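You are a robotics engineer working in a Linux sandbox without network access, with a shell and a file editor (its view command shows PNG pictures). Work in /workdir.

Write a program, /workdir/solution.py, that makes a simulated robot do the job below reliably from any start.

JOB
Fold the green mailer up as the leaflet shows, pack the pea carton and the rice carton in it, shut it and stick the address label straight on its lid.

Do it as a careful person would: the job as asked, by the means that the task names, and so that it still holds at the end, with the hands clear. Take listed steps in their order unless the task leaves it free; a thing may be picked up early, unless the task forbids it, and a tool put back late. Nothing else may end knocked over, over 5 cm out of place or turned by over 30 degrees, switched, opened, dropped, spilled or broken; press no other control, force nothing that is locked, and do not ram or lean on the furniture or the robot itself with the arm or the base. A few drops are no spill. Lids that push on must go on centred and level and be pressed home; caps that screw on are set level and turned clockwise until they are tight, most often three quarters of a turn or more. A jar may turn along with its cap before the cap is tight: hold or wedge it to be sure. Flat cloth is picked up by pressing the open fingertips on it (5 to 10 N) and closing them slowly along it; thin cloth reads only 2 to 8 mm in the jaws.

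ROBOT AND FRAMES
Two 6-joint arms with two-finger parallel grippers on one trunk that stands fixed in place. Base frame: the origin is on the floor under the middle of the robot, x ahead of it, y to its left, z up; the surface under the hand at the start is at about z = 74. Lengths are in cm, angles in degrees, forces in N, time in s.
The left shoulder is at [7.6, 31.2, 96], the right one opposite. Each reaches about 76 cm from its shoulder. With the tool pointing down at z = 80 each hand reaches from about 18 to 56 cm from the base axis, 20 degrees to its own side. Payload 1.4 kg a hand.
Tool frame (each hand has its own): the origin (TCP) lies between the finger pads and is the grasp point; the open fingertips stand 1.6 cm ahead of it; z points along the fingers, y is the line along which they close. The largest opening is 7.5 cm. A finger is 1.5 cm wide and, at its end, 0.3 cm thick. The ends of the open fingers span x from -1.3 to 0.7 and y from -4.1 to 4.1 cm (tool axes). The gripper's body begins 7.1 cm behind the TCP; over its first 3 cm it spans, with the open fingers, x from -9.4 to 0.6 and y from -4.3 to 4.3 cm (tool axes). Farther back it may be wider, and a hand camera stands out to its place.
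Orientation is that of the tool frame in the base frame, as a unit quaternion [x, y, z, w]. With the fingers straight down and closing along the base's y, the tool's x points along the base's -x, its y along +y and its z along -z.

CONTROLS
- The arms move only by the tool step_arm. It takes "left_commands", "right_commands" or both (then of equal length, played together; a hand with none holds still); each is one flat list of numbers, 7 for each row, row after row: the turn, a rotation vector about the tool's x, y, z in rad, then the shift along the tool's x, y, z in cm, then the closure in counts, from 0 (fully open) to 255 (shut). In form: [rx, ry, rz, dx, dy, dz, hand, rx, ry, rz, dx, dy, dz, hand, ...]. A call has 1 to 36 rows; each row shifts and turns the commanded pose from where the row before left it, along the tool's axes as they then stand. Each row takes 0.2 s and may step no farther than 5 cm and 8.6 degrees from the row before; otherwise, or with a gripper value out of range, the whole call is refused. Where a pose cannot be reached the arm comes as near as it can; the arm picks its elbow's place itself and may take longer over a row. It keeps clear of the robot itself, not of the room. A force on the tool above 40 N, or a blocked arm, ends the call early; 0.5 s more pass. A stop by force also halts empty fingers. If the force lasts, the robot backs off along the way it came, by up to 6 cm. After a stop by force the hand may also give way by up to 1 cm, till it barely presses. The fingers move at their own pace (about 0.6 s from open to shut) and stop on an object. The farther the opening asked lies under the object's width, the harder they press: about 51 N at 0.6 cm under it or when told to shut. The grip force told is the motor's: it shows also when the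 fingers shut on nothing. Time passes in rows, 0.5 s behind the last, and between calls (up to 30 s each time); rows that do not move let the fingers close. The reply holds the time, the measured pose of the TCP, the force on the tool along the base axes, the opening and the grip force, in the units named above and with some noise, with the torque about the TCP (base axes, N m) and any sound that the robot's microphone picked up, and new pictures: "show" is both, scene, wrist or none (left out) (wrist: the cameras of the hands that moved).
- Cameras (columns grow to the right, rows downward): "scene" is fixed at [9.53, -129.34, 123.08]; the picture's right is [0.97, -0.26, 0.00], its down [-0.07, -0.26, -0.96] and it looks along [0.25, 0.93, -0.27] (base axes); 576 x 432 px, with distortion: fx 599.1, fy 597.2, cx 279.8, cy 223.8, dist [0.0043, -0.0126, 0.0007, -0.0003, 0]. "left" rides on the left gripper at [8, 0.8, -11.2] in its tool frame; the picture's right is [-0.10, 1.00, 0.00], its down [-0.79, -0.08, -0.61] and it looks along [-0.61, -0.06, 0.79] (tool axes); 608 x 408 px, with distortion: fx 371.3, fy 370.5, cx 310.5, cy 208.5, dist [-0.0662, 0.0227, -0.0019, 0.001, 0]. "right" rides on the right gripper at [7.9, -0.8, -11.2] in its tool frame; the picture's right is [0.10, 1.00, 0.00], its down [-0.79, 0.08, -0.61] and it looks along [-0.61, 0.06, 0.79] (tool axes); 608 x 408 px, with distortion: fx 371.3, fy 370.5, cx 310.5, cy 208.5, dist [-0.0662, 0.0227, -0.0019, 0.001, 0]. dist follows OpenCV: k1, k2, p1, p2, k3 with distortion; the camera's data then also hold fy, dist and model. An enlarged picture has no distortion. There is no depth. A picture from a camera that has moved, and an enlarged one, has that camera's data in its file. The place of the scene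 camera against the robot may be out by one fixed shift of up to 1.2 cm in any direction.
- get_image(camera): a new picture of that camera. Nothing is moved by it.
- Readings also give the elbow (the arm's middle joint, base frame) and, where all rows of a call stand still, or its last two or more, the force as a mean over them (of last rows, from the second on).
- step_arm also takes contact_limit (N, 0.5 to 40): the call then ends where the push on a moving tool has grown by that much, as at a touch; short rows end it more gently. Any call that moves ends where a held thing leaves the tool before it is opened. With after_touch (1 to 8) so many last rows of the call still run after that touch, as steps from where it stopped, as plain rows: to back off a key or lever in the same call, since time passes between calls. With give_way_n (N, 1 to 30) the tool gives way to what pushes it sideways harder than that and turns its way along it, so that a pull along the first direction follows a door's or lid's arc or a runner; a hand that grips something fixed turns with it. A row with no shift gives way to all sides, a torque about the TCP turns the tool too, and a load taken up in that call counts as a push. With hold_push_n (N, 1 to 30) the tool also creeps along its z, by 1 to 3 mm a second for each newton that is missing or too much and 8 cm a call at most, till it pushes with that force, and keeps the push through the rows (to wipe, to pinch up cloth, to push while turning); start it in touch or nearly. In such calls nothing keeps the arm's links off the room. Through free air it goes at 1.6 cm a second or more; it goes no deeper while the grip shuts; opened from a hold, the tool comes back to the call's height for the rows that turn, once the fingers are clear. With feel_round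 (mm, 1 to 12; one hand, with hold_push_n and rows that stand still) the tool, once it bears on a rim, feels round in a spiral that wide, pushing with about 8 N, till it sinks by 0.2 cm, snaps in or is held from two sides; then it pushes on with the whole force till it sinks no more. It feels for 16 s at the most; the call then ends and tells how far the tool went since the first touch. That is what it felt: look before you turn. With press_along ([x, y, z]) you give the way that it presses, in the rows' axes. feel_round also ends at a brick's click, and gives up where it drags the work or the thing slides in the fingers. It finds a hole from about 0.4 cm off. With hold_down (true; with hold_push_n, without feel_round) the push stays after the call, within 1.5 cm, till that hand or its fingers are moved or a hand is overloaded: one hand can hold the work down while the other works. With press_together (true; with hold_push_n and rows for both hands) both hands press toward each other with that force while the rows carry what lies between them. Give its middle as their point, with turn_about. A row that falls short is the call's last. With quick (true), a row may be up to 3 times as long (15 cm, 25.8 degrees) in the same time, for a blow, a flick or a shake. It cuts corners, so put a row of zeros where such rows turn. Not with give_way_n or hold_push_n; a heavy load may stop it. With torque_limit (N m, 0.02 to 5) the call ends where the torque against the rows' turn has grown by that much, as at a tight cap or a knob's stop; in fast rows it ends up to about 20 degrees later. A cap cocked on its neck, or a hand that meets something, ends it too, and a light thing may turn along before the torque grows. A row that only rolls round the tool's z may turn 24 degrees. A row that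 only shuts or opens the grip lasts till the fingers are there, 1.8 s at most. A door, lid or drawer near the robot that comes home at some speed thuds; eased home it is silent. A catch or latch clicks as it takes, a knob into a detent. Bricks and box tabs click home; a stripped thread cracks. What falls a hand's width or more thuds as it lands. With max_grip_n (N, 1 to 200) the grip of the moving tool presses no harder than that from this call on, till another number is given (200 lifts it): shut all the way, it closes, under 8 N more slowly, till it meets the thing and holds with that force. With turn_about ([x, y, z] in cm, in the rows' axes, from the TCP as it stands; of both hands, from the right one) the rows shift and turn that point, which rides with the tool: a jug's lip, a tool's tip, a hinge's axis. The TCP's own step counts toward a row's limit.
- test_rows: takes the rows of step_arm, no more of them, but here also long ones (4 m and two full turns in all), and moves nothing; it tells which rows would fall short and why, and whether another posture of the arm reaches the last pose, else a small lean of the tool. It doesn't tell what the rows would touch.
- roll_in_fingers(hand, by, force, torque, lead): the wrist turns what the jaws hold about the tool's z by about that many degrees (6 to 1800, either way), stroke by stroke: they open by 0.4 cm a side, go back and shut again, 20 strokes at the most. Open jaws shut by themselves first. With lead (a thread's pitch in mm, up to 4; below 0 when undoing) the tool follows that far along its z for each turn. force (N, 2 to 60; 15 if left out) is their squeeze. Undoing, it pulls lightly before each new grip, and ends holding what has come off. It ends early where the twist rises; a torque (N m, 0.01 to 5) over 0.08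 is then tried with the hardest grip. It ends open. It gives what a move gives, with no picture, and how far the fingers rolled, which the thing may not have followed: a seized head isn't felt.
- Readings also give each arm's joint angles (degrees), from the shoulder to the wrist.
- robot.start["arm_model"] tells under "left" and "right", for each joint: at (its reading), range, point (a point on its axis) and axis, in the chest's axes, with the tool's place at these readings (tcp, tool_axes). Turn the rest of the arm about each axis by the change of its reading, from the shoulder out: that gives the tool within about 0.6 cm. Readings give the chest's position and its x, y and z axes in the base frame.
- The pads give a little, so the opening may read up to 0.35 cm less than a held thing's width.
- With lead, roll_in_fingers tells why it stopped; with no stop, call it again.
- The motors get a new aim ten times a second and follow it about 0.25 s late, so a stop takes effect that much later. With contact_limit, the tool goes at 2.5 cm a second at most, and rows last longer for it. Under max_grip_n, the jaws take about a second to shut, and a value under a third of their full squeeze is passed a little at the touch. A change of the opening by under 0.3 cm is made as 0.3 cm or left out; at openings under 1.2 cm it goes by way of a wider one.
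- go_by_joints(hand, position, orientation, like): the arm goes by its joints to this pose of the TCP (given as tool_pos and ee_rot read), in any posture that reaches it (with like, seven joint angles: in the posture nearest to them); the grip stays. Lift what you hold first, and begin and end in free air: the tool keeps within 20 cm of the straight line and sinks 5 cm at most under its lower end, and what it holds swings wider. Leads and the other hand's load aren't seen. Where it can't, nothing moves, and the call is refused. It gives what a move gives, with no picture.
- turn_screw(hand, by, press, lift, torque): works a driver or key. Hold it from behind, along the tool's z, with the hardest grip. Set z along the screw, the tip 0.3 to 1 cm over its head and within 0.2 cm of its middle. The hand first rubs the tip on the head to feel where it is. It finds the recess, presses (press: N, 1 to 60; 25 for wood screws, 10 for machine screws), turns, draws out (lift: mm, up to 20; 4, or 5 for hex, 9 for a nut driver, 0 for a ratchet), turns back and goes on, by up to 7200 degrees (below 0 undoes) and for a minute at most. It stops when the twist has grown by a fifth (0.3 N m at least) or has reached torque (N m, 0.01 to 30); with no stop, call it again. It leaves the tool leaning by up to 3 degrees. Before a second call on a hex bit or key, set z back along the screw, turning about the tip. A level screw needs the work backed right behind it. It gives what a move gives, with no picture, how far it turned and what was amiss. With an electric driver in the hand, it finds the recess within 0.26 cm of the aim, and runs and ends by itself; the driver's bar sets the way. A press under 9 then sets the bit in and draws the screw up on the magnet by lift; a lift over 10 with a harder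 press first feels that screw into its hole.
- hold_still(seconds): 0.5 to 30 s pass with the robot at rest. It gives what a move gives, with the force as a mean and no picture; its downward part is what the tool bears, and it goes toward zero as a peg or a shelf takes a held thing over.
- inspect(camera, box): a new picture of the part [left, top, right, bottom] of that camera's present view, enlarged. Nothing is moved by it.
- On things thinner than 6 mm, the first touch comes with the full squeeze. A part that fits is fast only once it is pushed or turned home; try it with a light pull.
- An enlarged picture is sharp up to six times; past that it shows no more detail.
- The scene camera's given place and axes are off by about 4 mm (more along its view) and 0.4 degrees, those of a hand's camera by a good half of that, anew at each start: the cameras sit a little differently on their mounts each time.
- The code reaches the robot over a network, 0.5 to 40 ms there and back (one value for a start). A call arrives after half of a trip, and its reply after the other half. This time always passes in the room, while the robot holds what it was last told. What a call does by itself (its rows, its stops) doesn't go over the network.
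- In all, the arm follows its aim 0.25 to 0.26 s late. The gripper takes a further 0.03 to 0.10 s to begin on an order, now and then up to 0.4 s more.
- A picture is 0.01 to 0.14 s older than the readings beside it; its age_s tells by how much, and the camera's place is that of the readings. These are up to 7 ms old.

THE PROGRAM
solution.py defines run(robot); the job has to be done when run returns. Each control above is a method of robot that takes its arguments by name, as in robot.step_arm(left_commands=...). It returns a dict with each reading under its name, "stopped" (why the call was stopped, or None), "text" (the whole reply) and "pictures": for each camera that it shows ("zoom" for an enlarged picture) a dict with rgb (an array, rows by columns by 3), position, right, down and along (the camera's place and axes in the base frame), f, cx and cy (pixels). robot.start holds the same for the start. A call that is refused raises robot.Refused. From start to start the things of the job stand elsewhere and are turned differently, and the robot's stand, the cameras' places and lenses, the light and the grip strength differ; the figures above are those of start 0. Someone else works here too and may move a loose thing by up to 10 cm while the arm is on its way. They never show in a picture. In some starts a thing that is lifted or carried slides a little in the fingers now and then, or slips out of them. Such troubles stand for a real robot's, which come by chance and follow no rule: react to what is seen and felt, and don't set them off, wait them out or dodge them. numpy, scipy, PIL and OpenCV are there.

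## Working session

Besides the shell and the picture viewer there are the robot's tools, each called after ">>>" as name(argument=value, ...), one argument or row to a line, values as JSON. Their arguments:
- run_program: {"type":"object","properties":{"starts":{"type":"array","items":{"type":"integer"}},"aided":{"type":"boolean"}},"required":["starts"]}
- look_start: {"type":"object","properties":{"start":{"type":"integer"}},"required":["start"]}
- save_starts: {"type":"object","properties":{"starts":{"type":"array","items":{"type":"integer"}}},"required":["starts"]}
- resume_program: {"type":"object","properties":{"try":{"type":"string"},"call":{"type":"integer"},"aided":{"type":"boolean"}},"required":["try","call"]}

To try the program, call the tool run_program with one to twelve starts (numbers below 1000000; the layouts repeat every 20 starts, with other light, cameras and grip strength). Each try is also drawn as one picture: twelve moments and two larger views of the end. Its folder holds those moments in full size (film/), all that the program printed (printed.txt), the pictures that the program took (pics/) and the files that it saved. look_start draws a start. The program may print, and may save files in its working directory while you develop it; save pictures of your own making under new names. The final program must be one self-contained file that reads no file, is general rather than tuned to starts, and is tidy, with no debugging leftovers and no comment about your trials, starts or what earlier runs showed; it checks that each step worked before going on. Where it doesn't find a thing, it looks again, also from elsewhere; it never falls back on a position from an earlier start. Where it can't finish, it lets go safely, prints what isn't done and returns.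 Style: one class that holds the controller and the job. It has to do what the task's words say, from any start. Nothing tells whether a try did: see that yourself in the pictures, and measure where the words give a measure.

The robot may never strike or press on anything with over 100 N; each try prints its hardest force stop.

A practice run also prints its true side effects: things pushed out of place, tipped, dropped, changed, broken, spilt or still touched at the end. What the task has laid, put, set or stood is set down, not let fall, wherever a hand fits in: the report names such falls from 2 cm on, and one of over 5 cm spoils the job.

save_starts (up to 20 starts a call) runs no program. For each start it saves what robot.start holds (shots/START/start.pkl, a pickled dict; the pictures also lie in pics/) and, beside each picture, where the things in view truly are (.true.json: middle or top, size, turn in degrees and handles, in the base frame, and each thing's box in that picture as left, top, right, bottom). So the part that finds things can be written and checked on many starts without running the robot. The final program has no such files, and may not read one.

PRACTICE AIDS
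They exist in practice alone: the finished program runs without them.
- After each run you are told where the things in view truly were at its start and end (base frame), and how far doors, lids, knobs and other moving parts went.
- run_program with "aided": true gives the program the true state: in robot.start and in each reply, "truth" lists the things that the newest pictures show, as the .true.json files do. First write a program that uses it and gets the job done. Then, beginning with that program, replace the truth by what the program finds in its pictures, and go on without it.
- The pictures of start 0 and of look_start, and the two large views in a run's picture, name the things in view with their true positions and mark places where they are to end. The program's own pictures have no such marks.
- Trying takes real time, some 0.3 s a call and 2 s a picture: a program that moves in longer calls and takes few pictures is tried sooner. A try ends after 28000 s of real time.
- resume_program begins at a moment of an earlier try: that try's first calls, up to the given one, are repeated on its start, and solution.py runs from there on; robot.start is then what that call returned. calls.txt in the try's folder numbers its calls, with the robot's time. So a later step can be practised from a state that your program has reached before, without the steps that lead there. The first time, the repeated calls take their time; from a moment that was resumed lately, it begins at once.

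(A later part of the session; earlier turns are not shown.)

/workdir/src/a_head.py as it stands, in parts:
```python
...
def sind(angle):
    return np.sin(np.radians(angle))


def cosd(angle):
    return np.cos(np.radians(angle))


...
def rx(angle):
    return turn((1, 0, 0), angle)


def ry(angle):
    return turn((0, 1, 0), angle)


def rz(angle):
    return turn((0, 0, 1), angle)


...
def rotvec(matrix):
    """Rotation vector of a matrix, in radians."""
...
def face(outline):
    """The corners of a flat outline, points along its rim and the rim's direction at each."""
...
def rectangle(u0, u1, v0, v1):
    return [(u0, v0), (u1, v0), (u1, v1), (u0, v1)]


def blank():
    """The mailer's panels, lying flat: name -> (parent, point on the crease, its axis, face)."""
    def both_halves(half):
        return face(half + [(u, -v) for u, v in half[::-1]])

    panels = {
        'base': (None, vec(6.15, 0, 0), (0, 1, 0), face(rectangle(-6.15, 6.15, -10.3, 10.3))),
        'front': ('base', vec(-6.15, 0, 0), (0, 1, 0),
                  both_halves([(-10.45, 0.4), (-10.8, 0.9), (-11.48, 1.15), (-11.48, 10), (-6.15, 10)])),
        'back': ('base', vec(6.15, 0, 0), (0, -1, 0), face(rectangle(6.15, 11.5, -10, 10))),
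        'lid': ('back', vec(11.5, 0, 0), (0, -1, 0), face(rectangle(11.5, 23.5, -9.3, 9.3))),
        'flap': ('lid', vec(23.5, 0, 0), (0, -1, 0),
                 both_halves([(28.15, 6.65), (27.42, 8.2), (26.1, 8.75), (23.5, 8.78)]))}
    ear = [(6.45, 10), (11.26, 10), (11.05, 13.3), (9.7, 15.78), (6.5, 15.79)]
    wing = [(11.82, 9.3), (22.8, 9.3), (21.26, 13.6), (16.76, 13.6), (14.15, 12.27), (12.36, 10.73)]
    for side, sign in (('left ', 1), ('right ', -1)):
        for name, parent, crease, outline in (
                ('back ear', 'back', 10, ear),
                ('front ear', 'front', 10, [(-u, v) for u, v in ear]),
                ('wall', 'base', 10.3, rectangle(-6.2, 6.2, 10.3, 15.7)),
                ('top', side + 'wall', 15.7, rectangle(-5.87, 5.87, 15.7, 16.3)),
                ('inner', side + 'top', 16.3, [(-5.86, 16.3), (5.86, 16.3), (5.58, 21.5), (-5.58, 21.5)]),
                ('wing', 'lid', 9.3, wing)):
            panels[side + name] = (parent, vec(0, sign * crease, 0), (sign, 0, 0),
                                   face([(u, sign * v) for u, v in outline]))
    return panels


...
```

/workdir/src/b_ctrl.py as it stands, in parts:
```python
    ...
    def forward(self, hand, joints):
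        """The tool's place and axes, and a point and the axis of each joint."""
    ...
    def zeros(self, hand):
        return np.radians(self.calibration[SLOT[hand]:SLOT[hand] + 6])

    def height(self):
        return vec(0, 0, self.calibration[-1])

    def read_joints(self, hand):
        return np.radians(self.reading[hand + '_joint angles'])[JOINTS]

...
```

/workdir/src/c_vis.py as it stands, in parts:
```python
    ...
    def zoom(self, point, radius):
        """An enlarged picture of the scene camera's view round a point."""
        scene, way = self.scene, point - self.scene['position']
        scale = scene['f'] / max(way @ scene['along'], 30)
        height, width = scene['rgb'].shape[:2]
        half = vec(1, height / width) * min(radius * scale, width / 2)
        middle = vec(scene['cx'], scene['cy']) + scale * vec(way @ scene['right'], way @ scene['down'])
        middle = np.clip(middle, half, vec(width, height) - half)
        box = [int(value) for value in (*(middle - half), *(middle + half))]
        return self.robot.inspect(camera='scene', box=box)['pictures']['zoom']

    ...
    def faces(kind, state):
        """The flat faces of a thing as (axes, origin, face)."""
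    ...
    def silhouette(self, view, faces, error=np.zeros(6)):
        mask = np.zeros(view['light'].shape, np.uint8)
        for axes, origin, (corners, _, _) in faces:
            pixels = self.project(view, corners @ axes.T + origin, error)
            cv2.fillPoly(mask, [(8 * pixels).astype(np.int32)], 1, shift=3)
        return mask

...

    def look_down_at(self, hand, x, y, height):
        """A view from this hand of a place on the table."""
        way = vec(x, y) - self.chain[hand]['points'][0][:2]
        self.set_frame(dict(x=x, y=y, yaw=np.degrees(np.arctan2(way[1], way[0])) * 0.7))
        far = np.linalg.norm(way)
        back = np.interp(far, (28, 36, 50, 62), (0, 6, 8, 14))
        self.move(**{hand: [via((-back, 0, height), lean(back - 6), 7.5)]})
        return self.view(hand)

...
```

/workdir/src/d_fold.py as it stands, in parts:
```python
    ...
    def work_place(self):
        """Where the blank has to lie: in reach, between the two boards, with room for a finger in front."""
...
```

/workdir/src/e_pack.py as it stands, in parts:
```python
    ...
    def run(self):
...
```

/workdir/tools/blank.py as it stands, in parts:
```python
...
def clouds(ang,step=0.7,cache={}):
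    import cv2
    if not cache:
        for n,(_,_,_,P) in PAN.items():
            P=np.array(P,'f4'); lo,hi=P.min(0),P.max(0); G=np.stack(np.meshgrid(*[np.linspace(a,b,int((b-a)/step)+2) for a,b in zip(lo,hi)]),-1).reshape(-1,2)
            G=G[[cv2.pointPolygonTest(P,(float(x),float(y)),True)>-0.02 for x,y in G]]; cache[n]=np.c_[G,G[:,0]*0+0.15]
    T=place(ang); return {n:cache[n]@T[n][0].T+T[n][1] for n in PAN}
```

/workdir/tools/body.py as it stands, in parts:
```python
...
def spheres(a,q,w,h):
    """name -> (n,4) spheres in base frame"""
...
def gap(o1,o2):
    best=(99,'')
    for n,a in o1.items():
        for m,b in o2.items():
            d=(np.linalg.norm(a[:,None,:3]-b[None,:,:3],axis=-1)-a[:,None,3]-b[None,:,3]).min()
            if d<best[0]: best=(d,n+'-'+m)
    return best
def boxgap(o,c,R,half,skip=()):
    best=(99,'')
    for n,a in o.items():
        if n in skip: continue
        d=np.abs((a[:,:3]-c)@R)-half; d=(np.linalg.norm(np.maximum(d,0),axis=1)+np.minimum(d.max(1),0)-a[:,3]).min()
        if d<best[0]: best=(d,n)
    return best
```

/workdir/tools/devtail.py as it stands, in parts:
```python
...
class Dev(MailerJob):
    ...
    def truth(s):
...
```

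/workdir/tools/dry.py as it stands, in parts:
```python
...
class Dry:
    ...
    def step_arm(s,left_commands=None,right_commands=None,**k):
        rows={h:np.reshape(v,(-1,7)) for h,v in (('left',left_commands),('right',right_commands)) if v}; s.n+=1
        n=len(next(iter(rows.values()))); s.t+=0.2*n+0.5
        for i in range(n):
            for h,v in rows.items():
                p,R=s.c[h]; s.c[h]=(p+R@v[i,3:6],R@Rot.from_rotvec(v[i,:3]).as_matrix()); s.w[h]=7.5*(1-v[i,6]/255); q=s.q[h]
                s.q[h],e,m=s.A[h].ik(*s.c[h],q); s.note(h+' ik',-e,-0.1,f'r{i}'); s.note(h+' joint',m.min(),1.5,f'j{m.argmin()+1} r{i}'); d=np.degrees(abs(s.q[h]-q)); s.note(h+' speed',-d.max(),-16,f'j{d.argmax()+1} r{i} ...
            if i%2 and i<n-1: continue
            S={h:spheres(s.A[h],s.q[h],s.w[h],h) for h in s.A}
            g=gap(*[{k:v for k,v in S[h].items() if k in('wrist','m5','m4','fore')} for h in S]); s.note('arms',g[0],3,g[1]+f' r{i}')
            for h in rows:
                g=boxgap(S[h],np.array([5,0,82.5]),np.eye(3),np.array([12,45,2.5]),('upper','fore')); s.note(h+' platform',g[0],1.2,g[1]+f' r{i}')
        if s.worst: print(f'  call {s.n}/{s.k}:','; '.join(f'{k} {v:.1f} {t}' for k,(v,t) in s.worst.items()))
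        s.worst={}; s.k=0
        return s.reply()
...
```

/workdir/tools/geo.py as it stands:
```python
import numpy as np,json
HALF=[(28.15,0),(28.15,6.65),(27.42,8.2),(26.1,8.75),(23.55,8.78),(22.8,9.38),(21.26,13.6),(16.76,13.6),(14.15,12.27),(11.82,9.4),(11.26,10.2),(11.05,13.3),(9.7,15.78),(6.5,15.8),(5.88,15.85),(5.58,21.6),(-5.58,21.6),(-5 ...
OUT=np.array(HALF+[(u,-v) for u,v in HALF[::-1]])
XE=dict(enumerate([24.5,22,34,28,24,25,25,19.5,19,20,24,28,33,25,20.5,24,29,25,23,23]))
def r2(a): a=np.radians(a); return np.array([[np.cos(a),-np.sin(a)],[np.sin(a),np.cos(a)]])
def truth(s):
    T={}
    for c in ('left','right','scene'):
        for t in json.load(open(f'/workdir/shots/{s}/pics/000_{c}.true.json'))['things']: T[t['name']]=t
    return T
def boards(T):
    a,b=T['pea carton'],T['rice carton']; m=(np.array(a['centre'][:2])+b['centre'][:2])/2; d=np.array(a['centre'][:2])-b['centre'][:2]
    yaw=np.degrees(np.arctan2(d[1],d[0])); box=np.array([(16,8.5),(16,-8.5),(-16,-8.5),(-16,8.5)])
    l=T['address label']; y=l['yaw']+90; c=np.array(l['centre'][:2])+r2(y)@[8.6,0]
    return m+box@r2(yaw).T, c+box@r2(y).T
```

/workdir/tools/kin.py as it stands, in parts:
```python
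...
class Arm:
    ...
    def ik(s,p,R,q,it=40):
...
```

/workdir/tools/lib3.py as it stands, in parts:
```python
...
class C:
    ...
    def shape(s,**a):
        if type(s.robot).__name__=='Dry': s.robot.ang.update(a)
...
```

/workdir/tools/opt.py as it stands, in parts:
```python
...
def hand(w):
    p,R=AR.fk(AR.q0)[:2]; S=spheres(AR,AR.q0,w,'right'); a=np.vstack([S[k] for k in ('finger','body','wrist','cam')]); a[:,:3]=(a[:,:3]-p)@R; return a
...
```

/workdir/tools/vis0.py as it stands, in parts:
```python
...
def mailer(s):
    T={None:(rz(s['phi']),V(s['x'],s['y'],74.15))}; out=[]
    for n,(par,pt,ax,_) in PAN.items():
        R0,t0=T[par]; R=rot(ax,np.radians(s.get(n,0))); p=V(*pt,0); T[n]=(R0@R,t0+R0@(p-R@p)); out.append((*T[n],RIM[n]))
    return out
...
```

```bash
        self.move([via((-6, 0, 10), axes, width, -1), via((-5.5, 0, 2), axes, width, -1, 4)])
        seen = self.see_thing([self.view('right')], 'label', label, 3, 15)
        if not seen or np.hypot(seen['x'] - label['x'], seen['y'] - label['y']) > 2:
            self.move([via((-6, 0, 10), axes, width, -1)])
            return None
        self.set_frame(seen, seen['z'])
        self.move([via((-5, 0, low), axes, width, -1, 2), via((-1.95, 0, low), axes, width, -1, 3),
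                   via((-1.75, 0, 1), axes, width - 1, -1, 4), via(1.4 * back, axes, 0.6, rows=5),
                   via(1.2 * back, axes, 0.6, rows=2, force=-back)])
        point = self.tip()
        self.move([via(point, axes, 0.6, rows=2), via(point, axes, rows=6)])
        point, (tcp, tool) = self.tip(), self.pose('right')
        for twist in (-19, 19, -26, 26):
            self.move([via(point, axes @ rz(twist), rows=5), via(point, axes, rows=4),
                       via(point + (0, 0, 1.8), axes, rows=4)])
            if self.tip()[2] - point[2] > 1.2:
                self.move([via(point + (-1, 0, 7), axes)])
                return tool.T @ (self.origin - tcp)
            self.move([via(point, axes, rows=3)])
        self.move([via(point, axes, 2, rows=4), via(point + 5 * back, axes, 2, rows=3), via((-6, 0, 10), axes, 2)])
        return None

    def label_in_hand(self, origin):
        """The state of the carried label, or None if it isn't there."""
        views, (tcp, tool) = [self.view(camera) for camera in SLOT], self.pose('right')
        x, y, z = tcp + tool @ origin - (0, 0, TABLE)
        state = max((dict(x=x, y=y, z=z, yaw=self.mailer['yaw'], pitch=pitch) for pitch in range(-20, 61, 10)),
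                    key=lambda tried: self.cover(views, 'label', tried) @ (1, -0.3))
        state = self.fit(views, 'label', state, dict(x=0.8, y=0.8, z=0.6, yaw=8, pitch=12, roll=6, bend=10))[0]
        coloured, missing = self.cover(views, 'label', state)
        return state if coloured > 40 and missing < coloured else None

    def stick_label(self, attempt):
        """Lay the label on the lid, far edge first, and press it on with the other hand."""
        self.use('right')
        self.move([via((-3, -26, 19), lean(10, 0, 20), 7.5)], [ASIDE])
        origin = self.peel_label()
        self.set_frame(self.mailer)
        if origin is None:
            return False
        axes, hinge = lean(38, 27, -90), vec(-1.4, -2, LID_TOP)
        self.move([via(hinge + (-1, -10, 10), axes), via(hinge + (0, 0, 8), axes, rows=4)])
        label = self.label_in_hand(origin)
        if label is None:
            self.move([ASIDE])
            return False
        straighten = rx(-np.clip(label['roll'], -8, 8)) @ rz(self.mailer['yaw'] - label['yaw'])
        grip = straighten @ (self.tip() - self.local('right', vec(label['x'], label['y'], TABLE + label['z'])))
        axes = straighten @ axes

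        def laid(angle, above=0.0, force=0.0):
            point = hinge + grip + vec(6.15 * (1 - cosd(angle)), 0, 6.15 * sind(angle) + above)
            return via(point, axes, rows=3, force=(0, 0, -force))

        pitch = max(label['pitch'], 0)
        self.move([laid(pitch, 1.5)] + [laid(angle, 0.1) for angle in np.linspace(pitch, 0, 4)] + [laid(0, force=1)])
        pressing = lean(0, 42, 90)
        self.move(other=[via((3, -10, 15), pressing)])
        self.press(self.other, (2.6, 0, LID_TOP), pressing, 10, 5)
        point = self.tip()
        self.move([via(point, axes, 1, rows=4), via(point + 4.5 * vec(-sind(38), 0, cosd(38)), axes, 1, rows=5),
                   via((-9, -10, 15), axes, 1), via((-6, -24, 18), lean(15, 16, -10), 7.5), ASIDE])
        self.move(other=self.rise(self.other, 8))
        pressing = lean(8, 25, 90)
        for u, v in ((3.9, -1.8), (3.9, 5.8), (0.3, 2), (-3.2, 5.4), (-3.2, 2), (-3.2, -1.4)):
            self.move(other=[via((u, v, LID_TOP + 2), pressing), via((u, v, LID_TOP), pressing, rows=2),
                             via((u, v, LID_TOP), pressing, rows=4, force=(0, 0, -9)),
                             via((u, v, LID_TOP), pressing, rows=2, force=(0, 0, -9)),
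                             via((u, v, LID_TOP), pressing, rows=2), via((u, v, LID_TOP + 2), pressing)])
        self.move(other=self.rise(self.other))
        self.look({'lid': (60, 90)})
        x, y, _ = self.origin + self.axes @ hinge
        stuck = self.see_thing([self.view(hand) for hand in HANDS], 'label',
                               dict(x=x, y=y, z=LID_TOP, yaw=self.mailer['yaw']), 3, 15)
        if not stuck or abs(stuck['yaw'] - self.mailer['yaw']) > 10:
            print('The label may not lie straight on the lid.')
        return True

    # ------------------------------------------------------------------ the job

    def steps(self):
        """What isn't done if the step fails, the step with its arguments, and how often it is tried."""
        return [('the blank does not lie ready', self.place_blank, (), 5),
                ('the front wall is not raised', self.raise_front, (), 3),
                ('the front wall does not stand', self.fold_front, (), 3),
                ('the back wall does not stand', self.fold_back, (), 3),
                ('the right ears are not folded in', self.fold_ears, ('right',), 3),
                ('the left ears are not folded in', self.fold_ears, ('left',), 3),
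                ('the right side is not locked', self.fold_side, ('right',), 4),
                ('the left side is not locked', self.fold_side, ('left',), 4),
                ('the pea carton is not packed', self.pack, ('pea', 3.9), 5),
                ('the rice carton is not packed', self.pack, ('rice', -3.9), 5),
                ('the lid wings are not creased', self.crease_wings, (), 3),
                ('the right lid wing is not folded', self.fold_wing, ('right',), 3),
                ('the left lid wing is not folded', self.fold_wing, ('left',), 3),
                ('the tuck flap is not folded', self.crease_flap, (), 3),
                ('the lid is not shut', self.shut_lid, (), 3),
                ('the label is not stuck on', self.stick_label, (), 4)]

    def succeeds(self, step, arguments, attempt):
        """Try a step once; after a stop, get clear and see where the mailer is."""
        try:
            return step(*arguments, attempt)
        except (RuntimeError, self.robot.Refused):
            self.retreat()
            self.look()
            return False

    def run(self):
        undone = 'the things of the job are not found'
        try:
            self.survey()
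            for undone, step, arguments, tries in self.steps():
                if not any(self.succeeds(step, arguments, attempt) for attempt in range(tries)):
                    raise RuntimeError('the step failed each time')
        except (RuntimeError, self.robot.Refused) as reason:
            self.retreat()
            print(f'Not finished: {undone} ({reason}); the steps after that are not done.')


E
cat > z_run.py <<'E'
def run(robot):
    MailerJob(robot).run()
E
cat > /workdir/tools/devtail.py <<'E'
import pickle, time, traceback
np.set_printoptions(precision=2, suppress=True, linewidth=200)
SHORT = {'front wall': 'front', 'back wall': 'back', 'tuck flap': 'flap', 'outer wall': 'wall', 'wall top': 'top', 'inner wall': 'inner', 'lid wing': 'wing'}
def abbr(n): return {'front': 'fw', 'back': 'bw', 'lid': 'lid', 'flap': 'tf'}.get(n) or ''.join(w[0] for w in n.replace('wing', 'G').split())
class Spy:
    def __init__(s, robot): s.r = robot; s.start = robot.start; s.Refused = robot.Refused; s.n = 0; s.T = {}; s.fresh = set(); s.take(robot.start); s.pic = None
    def take(s, r):
        for t in r.get('truth') or []: s.T[t['name']] = t; s.fresh.add(t['name'])
    def __getattr__(s, name):
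        def call(**k):
            r = getattr(s.r, name)(**k); s.n += 1
            if name in ('get_image', 'inspect'): s.take(r); s.pic = list(r['pictures'].values())[0]
            else: s.fresh = set()
            return r
        return call
class Dev(MailerJob):
    SNAP = set()
    def __init__(s, robot):
        s.snaps = []; s.logf = open('log.txt', 'w'); s.nrec = 0; s.depth = 0; s.stepname = 'survey'; s.last_views = []; s.t0 = time.time(); s.rec = open('rec.pkl', 'wb')
        spy = Spy(robot)
        if 'left_tool_pos' not in robot.start or 'pictures' not in robot.start or 'scene' not in robot.start['pictures']:
            r = spy.hold_still(seconds=0.5); p = spy.get_image(camera='scene'); spy.start = dict(robot.start, **{k: v for k, v in r.items() if k not in ('pictures', 'arm_model')}); spy.start['pictures'] = p['pictures']
        super().__init__(spy)
    def log(s, *a): print(f'[{s.robot.n}]', *a, file=s.logf, flush=True)
    def truth(s):
        T = s.robot.T; o = {}
        if 'green mailer' not in T: return None
        m = T['green mailer']; o = dict(x=m['centre'][0], y=m['centre'][1], yaw=(m['yaw'] + 270) % 360 - 180, tilt=m.get('tilt', 0))
        for n, t in T.items():
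            if 'now' in t and n.startswith('green mailer '):
                k = n[13:]
                for a, b in SHORT.items(): k = k.replace(a, b)
                o[k] = t['now']; o[k + '?'] = n not in s.robot.fresh
        return o
    def angles(s):
        t = s.truth()
        return ' '.join(f"{abbr(k)}={t[k]:.0f}{'?' * t[k + '?']}" for k in PANELS if k in t and abs(t[k]) > 2.5) + f" | {t['x']} {t['y']} {t['yaw']:.0f}" if t else ''
    def view(s, camera, picture=None):
        v = super().view(camera, picture); p = picture or s.robot.pic; v['rgb'] = p['rgb']
        v['rec'] = dict(camera=camera, pic={k: x for k, x in p.items() if k != 'rgb'}, jpg=cv2.imencode('.jpg', p['rgb'][..., ::-1], [1, 96])[1], reading={k: x for k, x in s.reading.items() if k.startswith(('left_', 'right_'))}, force={h: s.aim[h]['force'] for h in HANDS})
        return v
    def record(s, what, views, **k):
        pickle.dump(dict(what=what, step=s.stepname, n=s.robot.n, views=[v['rec'] for v in views], T=dict(s.robot.T), truth=s.truth(), cal=s.calibration, cov=s.covariance, gain=dict(s.gain), **k), s.rec); s.rec.flush()
    def see_mailer(s, views, angles, *a, **k):
        before = dict(s.mailer); s.record('mailer', views, angles=angles, a=a, k=k, before=before); ok = super().see_mailer(views, angles, *a, **k); t = s.truth(); m = s.mailer
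        e = f"err {m['x'] - t['x']:.2f} {m['y'] - t['y']:.2f} {m['yaw'] - t['yaw']:.1f}" if t else f"at {m['x']:.1f} {m['y']:.1f} {m['yaw']:.1f}"
        s.log('LOOK', ok, e, ' '.join(f"{abbr(n)}={m.get(n, 0):.0f}~{s.doubt.get(n, 0):.0f}" for n in angles), '|| true', s.angles())
        if not k.get('learn'): s.shot(views[-1]['rgb'], s.stepname)
        return ok
    def see_thing(s, views, kind, guess, *a):
        r = super().see_thing(views, kind, guess, *a); s.record('thing', views, kind=kind, guess=guess, a=a); s.thing(kind, r); return r
    def thing(s, kind, r):
        t = s.robot.T.get({'label': 'address label'}.get(kind, kind + ' carton'))
        if r and t:
            c = vec(r['x'], r['y'], TABLE + r['z']) + (kind == 'label') * (rz(r['yaw']) @ ry(r.get('pitch', 0)) @ vec(1.55, 0, 0))
            s.log('THING', kind, 'err', c - t['centre'], round((r['yaw'] - t['yaw'] - 90 * (kind == 'label') + 90) % 180 - 90, 1), 'true', t['centre'], t['yaw'], t.get('tilt'), {k: round(r[k], 1) for k in ('pitch', 'roll', 'bend') if k in r})
        else: s.log('THING', kind, r and {k: round(float(x), 1) for k, x in r.items()}, t and t['centre'])
    def fit(s, views, kind, state, free, learn=False):
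        r = super().fit(views, kind, state, free, learn)
        if 'pitch' in free: s.record('held', views, kind=kind, guess=state, free=free); s.thing(kind, r[0]); s.log('  doubt', {k: round(x, 2) for k, x in r[1].items()}, r[2]); s.shot(views[0 if kind == 'label' else 1]['rgb'], 'held')
        return r
    def find_table_edge(s, views): x = super().find_table_edge(views); s.record('edge', views); s.log('EDGE', x); return x
    def move(s, work=(), other=(), **k):
        try: super().move(work, other, **k)
        finally:
            hs = [h for h in HANDS if k.get(h) or (work and h == s.work) or (other and h == s.other)]; fr = traceback.extract_stack(limit=3); tag = fr[-2].name if fr[-2].name not in ('both', 'press') else fr[-3].name + '.' + fr[-2].name
            def one(h):
                want = s.local(h, s.aim[h]['place'] + s.aim[h]['axes'] @ s.aim[h]['offset']); F = s.local(h, s.origin + s.reading[h + '_wrist_force'])
                return f"{h[0].upper()}{np.round(s.tip(h), 1)} d{np.round(s.tip(h) - want, 1)} F{np.round(F).astype(int)} w{s.width(h):.2f} a{np.degrees(np.linalg.norm(rotvec(s.pose(h)[1] @ s.aim[h]['axes'].T))):.0f}"
            extra = [l[:110] for l in s.reading['text'].split('\n') if any(w in l for w in ('reach', 'short', 'heard', 'stopped', 'thud'))]
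            s.log(' ', tag, *[one(h) for h in hs], *extra)
            if tag in s.SNAP: s.snap(tag)
    def snap(s, tag, size=20, camera='scene'):
        if camera == 'scene': s.zoom(s.origin + s.axes @ vec(0, 0, 5), size)
        else: s.robot.get_image(camera=camera)
        s.shot(s.robot.pic['rgb'], tag); s.log('SNAP', tag, s.angles())
    def shot(s, im, tag):
        im = cv2.resize(im, (384, 280), interpolation=cv2.INTER_AREA); im = (255 * (im / 255.) ** 0.75).astype('u1'); cv2.putText(im, f'{s.robot.n} {tag}', (5, 18), 0, 0.6, (255, 255, 0), 2)
        s.snaps.append(im); k = (len(s.snaps) - 1) // 20; ims = s.snaps[20 * k:]; ims = ims + [im * 0] * (-len(ims) % 5)
        cv2.imwrite(f'sheet{k}.jpg', np.vstack([np.hstack(ims[i:i + 5]) for i in range(0, len(ims), 5)])[..., ::-1])
    def state(s): return dict(calibration=s.calibration.round(3).tolist(), spread=s.covariance.round(5).tolist(), gain={k: v.round(3).tolist() for k, v in s.gain.items()}, mailer={k: round(float(v), 2) for k, v in s.mailer.items()}, found={n: {k: round(float(v), 2) for k, v in f.items()} for n, f in s.found.items()}, edge=s.edge, work=s.work)
    def restore(s, d):
        s.calibration = vec(*d['calibration']); s.covariance = np.array(d['spread']) + 1e-4 * np.eye(len(SPREAD)); s.gain = {k: vec(*v) for k, v in d['gain'].items()}; s.mailer = d['mailer']; s.found = d['found']; s.edge = d['edge']; s.use(d['work']); s.set_frame(s.mailer)
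        for h in HANDS: s.restart(h)
        s.resync()
    def succeeds(s, step, arguments, attempt):
        s.stepname = step.__name__ + ''.join(' ' + str(a)[0] for a in arguments[:1]); k = [(b, c) for a, b, c, d in MailerJob.steps(s)].index((step, arguments))
        if attempt == 0 and k == 0: s.log('CAL', s.calibration, '\n sd', np.sqrt(np.diag(s.covariance)))
        pickle.dump(dict(n=s.robot.n, k=k, attempt=attempt, state=s.state()), open(f'state{k}_{attempt}.pkl', 'wb')); s.log('STEP', k, s.stepname, attempt, 't', s.reading['clock'], 'real', round(time.time() - s.t0))
        try: ok = step(*arguments, attempt)
        except (RuntimeError, s.robot.Refused) as e:
            s.log('RAISED', str(e)[:200]); s.snap('raised'); ok = False; s.retreat(); s.look()
        s.log('DONE' if ok else 'FAILED', s.stepname, s.angles())
        if not ok: print('FAILED', s.stepname, attempt, s.robot.n)
        return ok
    FIRST, LAST, TRIES = 0, 99, 9
    def steps(s): return [(a, b, c, min(d, s.TRIES + 2 * (b == s.place_blank))) for a, b, c, d in super().steps()[s.FIRST:s.LAST + 1]]
E
cat > /workdir/tools/mk2.sh <<'E'
#!/bin/bash
# mk2.sh final | mk2.sh dev "<statements on j>"
cd /workdir
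if [ $1 = final ]; then cat src/[a-e]_*.py src/z_run.py > solution.py; else
(cat src/[a-e]_*.py tools/devtail.py; echo "def run(robot):"; echo "    j = Dev(robot)"; echo "    ${2:-pass}"; echo "    j.run(); j.log('END', j.reading['clock'])") > solution.py; fi
python3 -m pyflakes solution.py 2>/dev/null || python3 -c "import ast;ast.parse(open('solution.py').read())"
E
chmod +x /workdir/tools/mk2.sh; /workdir/tools/mk2.sh final; wc -l /workdir/solution.py; awk 'length>120' /workdir/solution.py | wc -l; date
```

```text
1441 /workdir/solution.py
6
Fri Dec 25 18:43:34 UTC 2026
```

```bash
cd /workdir; cat > tools/dry2.py <<'E'
"""dry2.py layout [first last]: offline run of src/ with a kinematic robot and crude pictures"""
import sys,pickle,glob,types,os,time; sys.path.insert(0,'/workdir/tools')
import numpy as np, cv2
from body import *
from geo import truth,XE
from scipy.spatial import cKDTree
from blank import clouds
m=types.ModuleType('sol'); exec(''.join(open(f).read() for f in sorted(glob.glob('/workdir/src/[a-e]_*.py')))+open('/workdir/tools/devtail.py').read(),m.__dict__)
OLD={'front':'fw','back':'bw','lid':'lid','flap':'tf',**{f'{s} {a}':s[0]+b for s in ('left','right') for a,b in (('front ear','fe'),('back ear','be'),('wall','ow'),('top','wt'),('inner','iw'),('wing','lw'))}}
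class Dry:
    class Refused(Exception): pass
    def __init__(s,k):
        s.start=pickle.load(open(f'/workdir/shots/{k}/start.pkl','rb')); s.start.pop('truth',0); T=truth(k); s.xe=XE[k]; s.worst={}; s.t=0
        f=lambda t,d:dict(x=t['centre'][0],y=t['centre'][1],z=t['centre'][2]-74,yaw=t['yaw']+d)
        s.box=dict(f(T['green mailer'],90),z=0.15); s.th={'pea':f(T['pea carton'],0),'rice':f(T['rice carton'],0),'label':f(T['address label'],90)}; l=s.th['label']; l['x']-=1.55*m.cosd(l['yaw']); l['y']-=1.55*m.sind(l['yaw'])
        s.A={h:Arm(s.start,h) for h in ('left','right')}; s.q={h:a.q0 for h,a in s.A.items()}; s.w={h:7.5 for h in s.A}; s.held=None
        s.c={h:(np.array(s.start[h+'_tool_pos']),Rot.from_quat(s.start[h+'_ee_rot']).as_matrix()) for h in s.A}; s.c0=dict(s.c); s.real=dict(s.c); s.rq=dict(s.q)
        s.fing={h:cv2.morphologyEx((s.start['pictures'][h]['rgb'].astype(int)@[1,0,-1]<22).astype('u1')&(s.start['pictures'][h]['rgb'].astype(int)@[-1,1,0]<9)&(s.start['pictures'][h]['rgb'].max(-1)<115)&(np.arange(408)[:,None]>150),cv2.MORPH_OPEN,np.ones((5,5),'u1'))>0 for h in s.A}
    def reply(s):
        r=dict(s.start,text='heard: click',stopped=None,clock=s.t)
        for h in s.A:
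            c=s.real[h]; r[h+'_tool_pos']=c[0]; r[h+'_ee_rot']=Rot.from_matrix(c[1]).as_quat(); r[h+'_width']=5.4 if s.held and s.held[0]!='label' and h=='left' else max(s.w[h],0.26); r[h+'_joint angles']=np.insert(np.degrees(s.rq[h]),2,0)
        return r
    def render(s,p,h=None):
        j=s.job; K=np.array([[p['f'],0,p['cx']],[0,p['f'],p['cy']],[0,0,1]]); H,W=p['rgb'].shape[:2]; v=dict(lens=K,place=np.array(p['position']),pivot=np.array(p['position']),axes=np.array([p['right'],p['down'],p['along']]).T,light=np.zeros((H,W)))
        im=np.zeros((H,W,3),'u1')+np.array([150,140,125],'u1'); im[j.silhouette(v,[(np.eye(3),np.array([x,y,74]),m.face(m.rectangle(0,10,0,10))) for x in s.xe+np.arange(0,70,10) for y in range(-70,70,10) if ([x,y,74]-v['place'])@v['axes'][:,2]>12])>0]=(160,128,95)
        b=s.box if j.stepname=='survey' or j.stepname=='place_blank' and j.mailer['x']!=j.work_place()[0] and not getattr(s,'dragged',0) else j.mailer
        if b is j.mailer: s.dragged=1; s.box.update(getattr(s,'pos',None) or {k:b[k] for k in ('x','y','yaw')}); s.pos={k:s.box[k] for k in ('x','y','yaw')}
        im[j.silhouette(v,j.faces('mailer',dict(b,**getattr(s,'pos',{}))))>0]=(79,117,89)
        for k,c in (('pea',(205,195,170)),('rice',(200,165,60)),('label',(230,230,230))): im[j.silhouette(v,j.faces(k,s.th[k]))>0]=c
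        if h and s.w[h]>7: im[s.fing[h]]=60
        return dict({k:x for k,x in p.items() if k not in('dist','fy')},rgb=im)
    def get_image(s,camera):
        p=dict(s.start['pictures'][camera])
        if camera!='scene':
            (p0,R0),(p1,R1)=s.c0[camera],s.real[camera]; Q=R1@R0.T; p.update(position=p1+Q@(p['position']-p0),**{k:Q@p[k] for k in ('right','down','along')})
        return dict(pictures={camera:s.render(p,camera if camera!='scene' else None)})
    def inspect(s,camera,box):
        p=dict(s.start['pictures']['scene']); k=576/(box[2]-box[0]); p.update(f=p['f']*k,cx=(p['cx']-box[0])*k,cy=(p['cy']-box[1])*k); return dict(pictures={'zoom':s.render(p)})
    def hold_still(s,seconds): s.t+=seconds; return s.reply()
    def go_by_joints(s,hand,position,orientation,like): s.c[hand]=(np.array(position),Rot.from_quat(orientation).as_matrix()); s.t+=1; return s.reply()
    def note(s,key,v,lim,txt):
        if v<lim and v<s.worst.get(key,(1e9,))[0]: s.worst[key]=(v,txt)
    def step_arm(s,left_commands=None,right_commands=None,**k):
        rows={h:np.reshape(v,(-1,7)) for h,v in (('left',left_commands),('right',right_commands)) if v}; n=len(next(iter(rows.values()))); s.t+=0.2*n+0.5; j=s.job
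        for i in range(n):
            for h,v in rows.items():
                assert np.linalg.norm(v[i,3:6])<=5 and np.linalg.norm(v[i,:3])<=0.15 and 0<=v[i,6]<=255
                p,R=s.c[h]; s.c[h]=(p+R@v[i,3:6],R@Rot.from_rotvec(v[i,:3]).as_matrix()); s.w[h]=7.5*(1-v[i,6]/255); q=s.q[h]
                s.q[h],e,mm=s.A[h].ik(*s.c[h],q); s.note(h+' ik',-e,-0.15,f'r{i}'); s.note(h+' joint',mm.min(),1.2,f'j{mm.argmin()+1} r{i}'); d=np.degrees(abs(s.q[h]-q)); s.note(h+' speed',-d.max(),-17,f'j{d.argmax()+1} r{i}')
            if i%2 and i<n-1: continue
            S={h:spheres(s.A[h],s.q[h],s.w[h],h) for h in s.A}
            g=gap(*[{k:v for k,v in S[h].items() if k in('wrist','m5','m4','fore')} for h in S]); s.note('arms',g[0],3,g[1]+f' r{i}')
            for h in rows: g=boxgap(S[h],np.array([5,0,82.5]),np.eye(3),np.array([12,45,2.5]),('upper','fore')); s.note(h+' platform',g[0],1.2,g[1]+f' r{i}')
        for h in rows: s.rq[h]=j.joints[h]-j.zeros(h); s.real[h]=j.forward(h,s.rq[h])[:2]
        if s.held and s.w[s.held[1]]>0.5: s.held=None
        for k,t in s.th.items():
            h='right' if k=='label' else 'left'; p,R=s.real[h]; o=np.array([t['x'],t['y'],74+t['z']]); Q=m.rz(t['yaw'])@m.ry(t.get('pitch',0))@m.rx(t.get('roll',0))
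            if s.held and s.held[0]==k:
                o=p+R@s.held[2]; t['yaw'],t['pitch'],t['roll']=Rot.from_matrix(R@s.held[3]).as_euler('ZYX',degrees=True); t.update(x=o[0],y=o[1],z=o[2]-74)
            elif not s.held and h in rows and s.w[h]<0.1 and np.linalg.norm(p-o)<3.5 and j.stepname in('pack '+k[0],'stick_label'*(k=='label')): s.held=(k,h,R.T@(o-p),R.T@Q)
        return s.reply()
class Job(m.Dev):
    k=0
    def command(s,hand,goal):
        r=super().command(hand,goal); d=s.robot.r; d.gw[hand]=goal['width']; s.k+=1; p,R=s.forward(hand,s.joints[hand])[:2]
        d.note(hand+' short',-np.linalg.norm(p+s.height()-goal['place']),-0.5,'cm'); d.note(hand+' turn',-np.degrees(np.linalg.norm(m.rotvec(R@goal['axes'].T))),-3,'deg')
        if s.k%3==0:
            S={h:spheres(d.A[h],s.joints[h],d.gw[h],h) for h in d.A}; g=gap(*S.values()); d.note('touch',g[0],1.5,g[1])
            ang={OLD[k]:v for k,v in s.mailer.items() if k in OLD}; key=str({k:round(v) for k,v in ang.items()})
            if key!=getattr(s,'key',0): s.key=key; Cl=clouds(ang); s.names=sum([[n]*len(v) for n,v in Cl.items()],[]); s.tree=cKDTree(np.vstack(list(Cl.values())))
            for part,sp in S[hand].items():
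                if part=='finger' and not s.free: continue
                dd,i=s.tree.query((sp[:,:3]-[s.mailer['x'],s.mailer['y'],74])@m.rz(s.mailer['yaw'])); dd=dd-sp[:,3]-0.15; jj=dd.argmin()
                if s.free or CLOUD: d.note(hand[0].upper()+':'+s.names[i[jj]],dd[jj],0.7,part)
                d.note(hand[0].upper()+':table',(sp[:,2]-sp[:,3]).min()-74,0.7,part)
                l=d.th['label']; g=boxgap({part:sp},np.array([l['x'],l['y'],78.6])+m.rz(l['yaw'])@[5.25,0,0],m.rz(l['yaw']),np.array([6,6,3.8]))
                if l['z']>8 and not d.held: d.note('feeder',g[0],0.7,part)
        return r
    free=False
    def move(s,*a,**k):
        import traceback; fr=traceback.extract_stack(limit=4); s.free=any(f.name in('park','survey','look_down_at') for f in fr[-3:]); d=s.robot.r
        super().move(*a,**k)
        if d.worst: print(f' {s.stepname}/{fr[-2].name}:{fr[-2].lineno}','; '.join(f'{k} {v:.1f} {t}' for k,(v,t) in d.worst.items()))
        d.worst={}
CLOUD=os.environ.get('CLOUD')
os.makedirs(f'/tmp/dry{sys.argv[1]}',exist_ok=True); os.chdir(f'/tmp/dry{sys.argv[1]}')
d=Dry(int(sys.argv[1])); d.gw=dict(d.w); j=Job(d); d.job=j
for c in ('left','right','scene'): d.start['pictures'][c]=d.get_image(c)['pictures'][c]
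if len(sys.argv)>2: j.LAST=int(sys.argv[2])
j.run(); print('t',round(d.t),'at',j.mailer['x'].round(1),j.mailer['y'].round(1))
E
time python3 tools/dry2.py 0 2>&1 | tail -60; grep -v '^\[[0-9]*\]   ' /tmp/dry0/log.txt | cut -c1-170 | head -90
```

```text
 survey/look_down_at:693 right turn -12.0 deg
 place_blank/both:368 right turn -9.9 deg
 raise_front/lift_front_edge:849 touch 1.4 m5-m4; arms 2.9 m5-fore r0
 raise_front/raise_front:885 left speed -19.5 j4 r7
 fold_side r/square_walls:1075 touch 1.2 body-body
 crease_wings/both:368 arms 2.4 m5-m5 r14
 crease_flap/retreat:406 left turn -8.2 deg; right turn -6.6 deg
 crease_flap/both:368 left turn -3.4 deg
 crease_flap/retreat:406 left turn -8.2 deg; right turn -6.6 deg
 crease_flap/both:368 left turn -3.4 deg
Not finished: the tuck flap is not folded (the mailer is not to be seen); the steps after that are not done.
t 542 at 39.1 -3.1
[6] LOOK True at 41.9 -0.4 15.0  || true 
[10] LOOK True at 42.0 -0.4 15.0  || true 
[14] LOOK True at 42.0 -0.3 15.0  || true 
[18] LOOK True at 41.9 -0.3 15.0  || true 
[22] LOOK True at 41.9 -0.3 15.0  || true 
[26] LOOK True at 42.0 -0.3 15.0  || true 
[28] EDGE 24.375
[30] THING pea {'z': 2.7, 'x': 38.0, 'y': 30.7, 'yaw': -77.9} None
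[32] THING rice {'z': 2.8, 'x': 48.7, 'y': 32.4, 'yaw': -85.4} None
[34] THING label {'z': 8.4, 'x': 35.5, 'y': -45.1, 'yaw': 23.2} None
[34] CAL [ 0.1  -0.06 -0.06  0.11  0.01  0.09 -0.03  0.    0.01 -0.01  0.04 -0.    0.05 -0.06 -0.03  0.1   0.03  0.02 -0.04 -0.   -0.01  0.    0.01  0.    0.11  0.43  0.0
 sd [0.3  0.51 0.71 0.46 0.16 0.39 0.09 0.09 0.14 0.14 0.14 0.24 0.3  0.47 0.67 0.47 0.17 0.38 0.09 0.1  0.14 0.14 0.14 0.24 0.54 0.21 0.22 0.04 0.04 0.23 0.17]
[34] STEP 0 place_blank 0 t 24.7 real 3
[38] LOOK True at 42.0 -0.3 15.0  || true 
[49] LOOK True at 39.1 -3.1 -1.1  || true 
[49] DONE place_blank 
[49] STEP 1 raise_front 0 t 41.00000000000001 real 4
[66] LOOK True at 39.0 -3.1 -1.2 bw=36~0 fw=60~0 || true 
[66] DONE raise_front 
[66] STEP 2 fold_front 0 t 84.7 real 5
[84] LOOK True at 39.0 -3.1 -1.3 fw=89~0 bw=36~0 lfe=-34~1 rfe=-35~1 || true 
[84] DONE fold_front 
[84] STEP 3 fold_back 0 t 120.69999999999997 real 6
[108] LOOK True at 38.9 -3.0 -1.2 bw=89~0 fw=87~0 lbe=-32~1 rbe=-32~1 lG=0~1 || true 
[108] DONE fold_back 
[108] STEP 4 fold_ears r 0 t 176.49999999999997 real 7
[122] LOOK True at 38.9 -3.1 -1.1 rfe=86~10 rbe=85~8 bw=89~0 fw=86~0 || true 
[122] DONE fold_ears r 
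[122] STEP 5 fold_ears l 0 t 223.99999999999994 real 7
[136] LOOK True at 39.0 -3.1 -1.1 lfe=81~5 lbe=79~4 bw=88~0 fw=84~0 || true 
[136] DONE fold_ears l 
[136] STEP 6 fold_side r 0 t 271.49999999999994 real 8
[157] LOOK True at 39.0 -3.1 -1.1 rw=90~2 rt=86~10 ri=96~10 || true 
[157] DONE fold_side r 
[157] STEP 7 fold_side l 0 t 334.4 real 10
[176] LOOK True at 39.0 -3.2 -1.1 lw=87~1 lt=63~4 li=99~10 || true 
[176] DONE fold_side l 
[176] STEP 8 pack p 0 t 381.1 real 10
[179] THING pea {'z': 2.7, 'x': 38.0, 'y': 30.6, 'yaw': -77.5} None
[181] THING pea {'z': 2.5, 'x': 38.1, 'y': 30.6, 'yaw': -78.0} None
[188] THING pea {'x': 38.7, 'y': -7.1, 'z': 9.9, 'yaw': -1.0, 'pitch': 0.2, 'roll': 0.8} None
[195] LOOK True at 39.0 -3.1 -1.1  || true 
[196] DONE pack p 
[196] STEP 9 pack r 0 t 407.40000000000003 real 11
[199] THING rice {'z': 2.7, 'x': 48.8, 'y': 32.2, 'yaw': -85.1} None
[201] THING rice {'z': 2.6, 'x': 49.0, 'y': 32.3, 'yaw': -85.1} None
[208] THING rice {'x': 39.0, 'y': 0.7, 'z': 9.8, 'yaw': -0.8, 'pitch': 0.2, 'roll': 0.7} None
[215] LOOK False at 39.0 -3.1 -1.1  || true 
[219] LOOK True at 39.1 -3.2 -1.1  || true 
[220] DONE pack r 
[220] STEP 10 crease_wings 0 t 436.2000000000001 real 13
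[228] LOOK False at 39.1 -3.2 -1.1 lG=54~0 rG=54~0 || true 
[232] LOOK True at 39.1 -3.1 -1.0 lG=52~1 rG=52~1 || true 
[232] DONE crease_wings 
[232] STEP 11 fold_wing r 0 t 454.10000000000014 real 14
[243] LOOK False at 39.1 -3.1 -1.0 rG=90~1 || true 
[247] LOOK True at 39.1 -3.1 -1.1 rG=97~9 || true 
[247] DONE fold_wing r 
[247] STEP 12 fold_wing l 0 t 478.30000000000024 real 15
[258] LOOK False at 39.1 -3.1 -1.1 lG=90~0 || true 
[262] LOOK True at 39.1 -3.1 -1.0 lG=85~5 || true 
[262] DONE fold_wing l 
[262] STEP 13 crease_flap 0 t 502.50000000000034 real 16
[275] LOOK False at 39.1 -3.1 -1.0 tf=54~0 lid=0~0 || true 
[279] LOOK False at 39.1 -3.1 -1.0 tf=54~0 lid=0~0 || true 
[283] LOOK False at 39.1 -3.1 -1.0 tf=54~0 lid=0~0 || true 
[283] RAISED the mailer is not to be seen
[284] SNAP raised 
[290] LOOK False at 39.1 -3.1 -1.0  || true 
[294] LOOK False at 39.1 -3.1 -1.0  || true 
[298] LOOK False at 39.1 -3.1 -1.0  || true 
real	0m19.246s
user	0m19.481s
sys	0m0.258s
```

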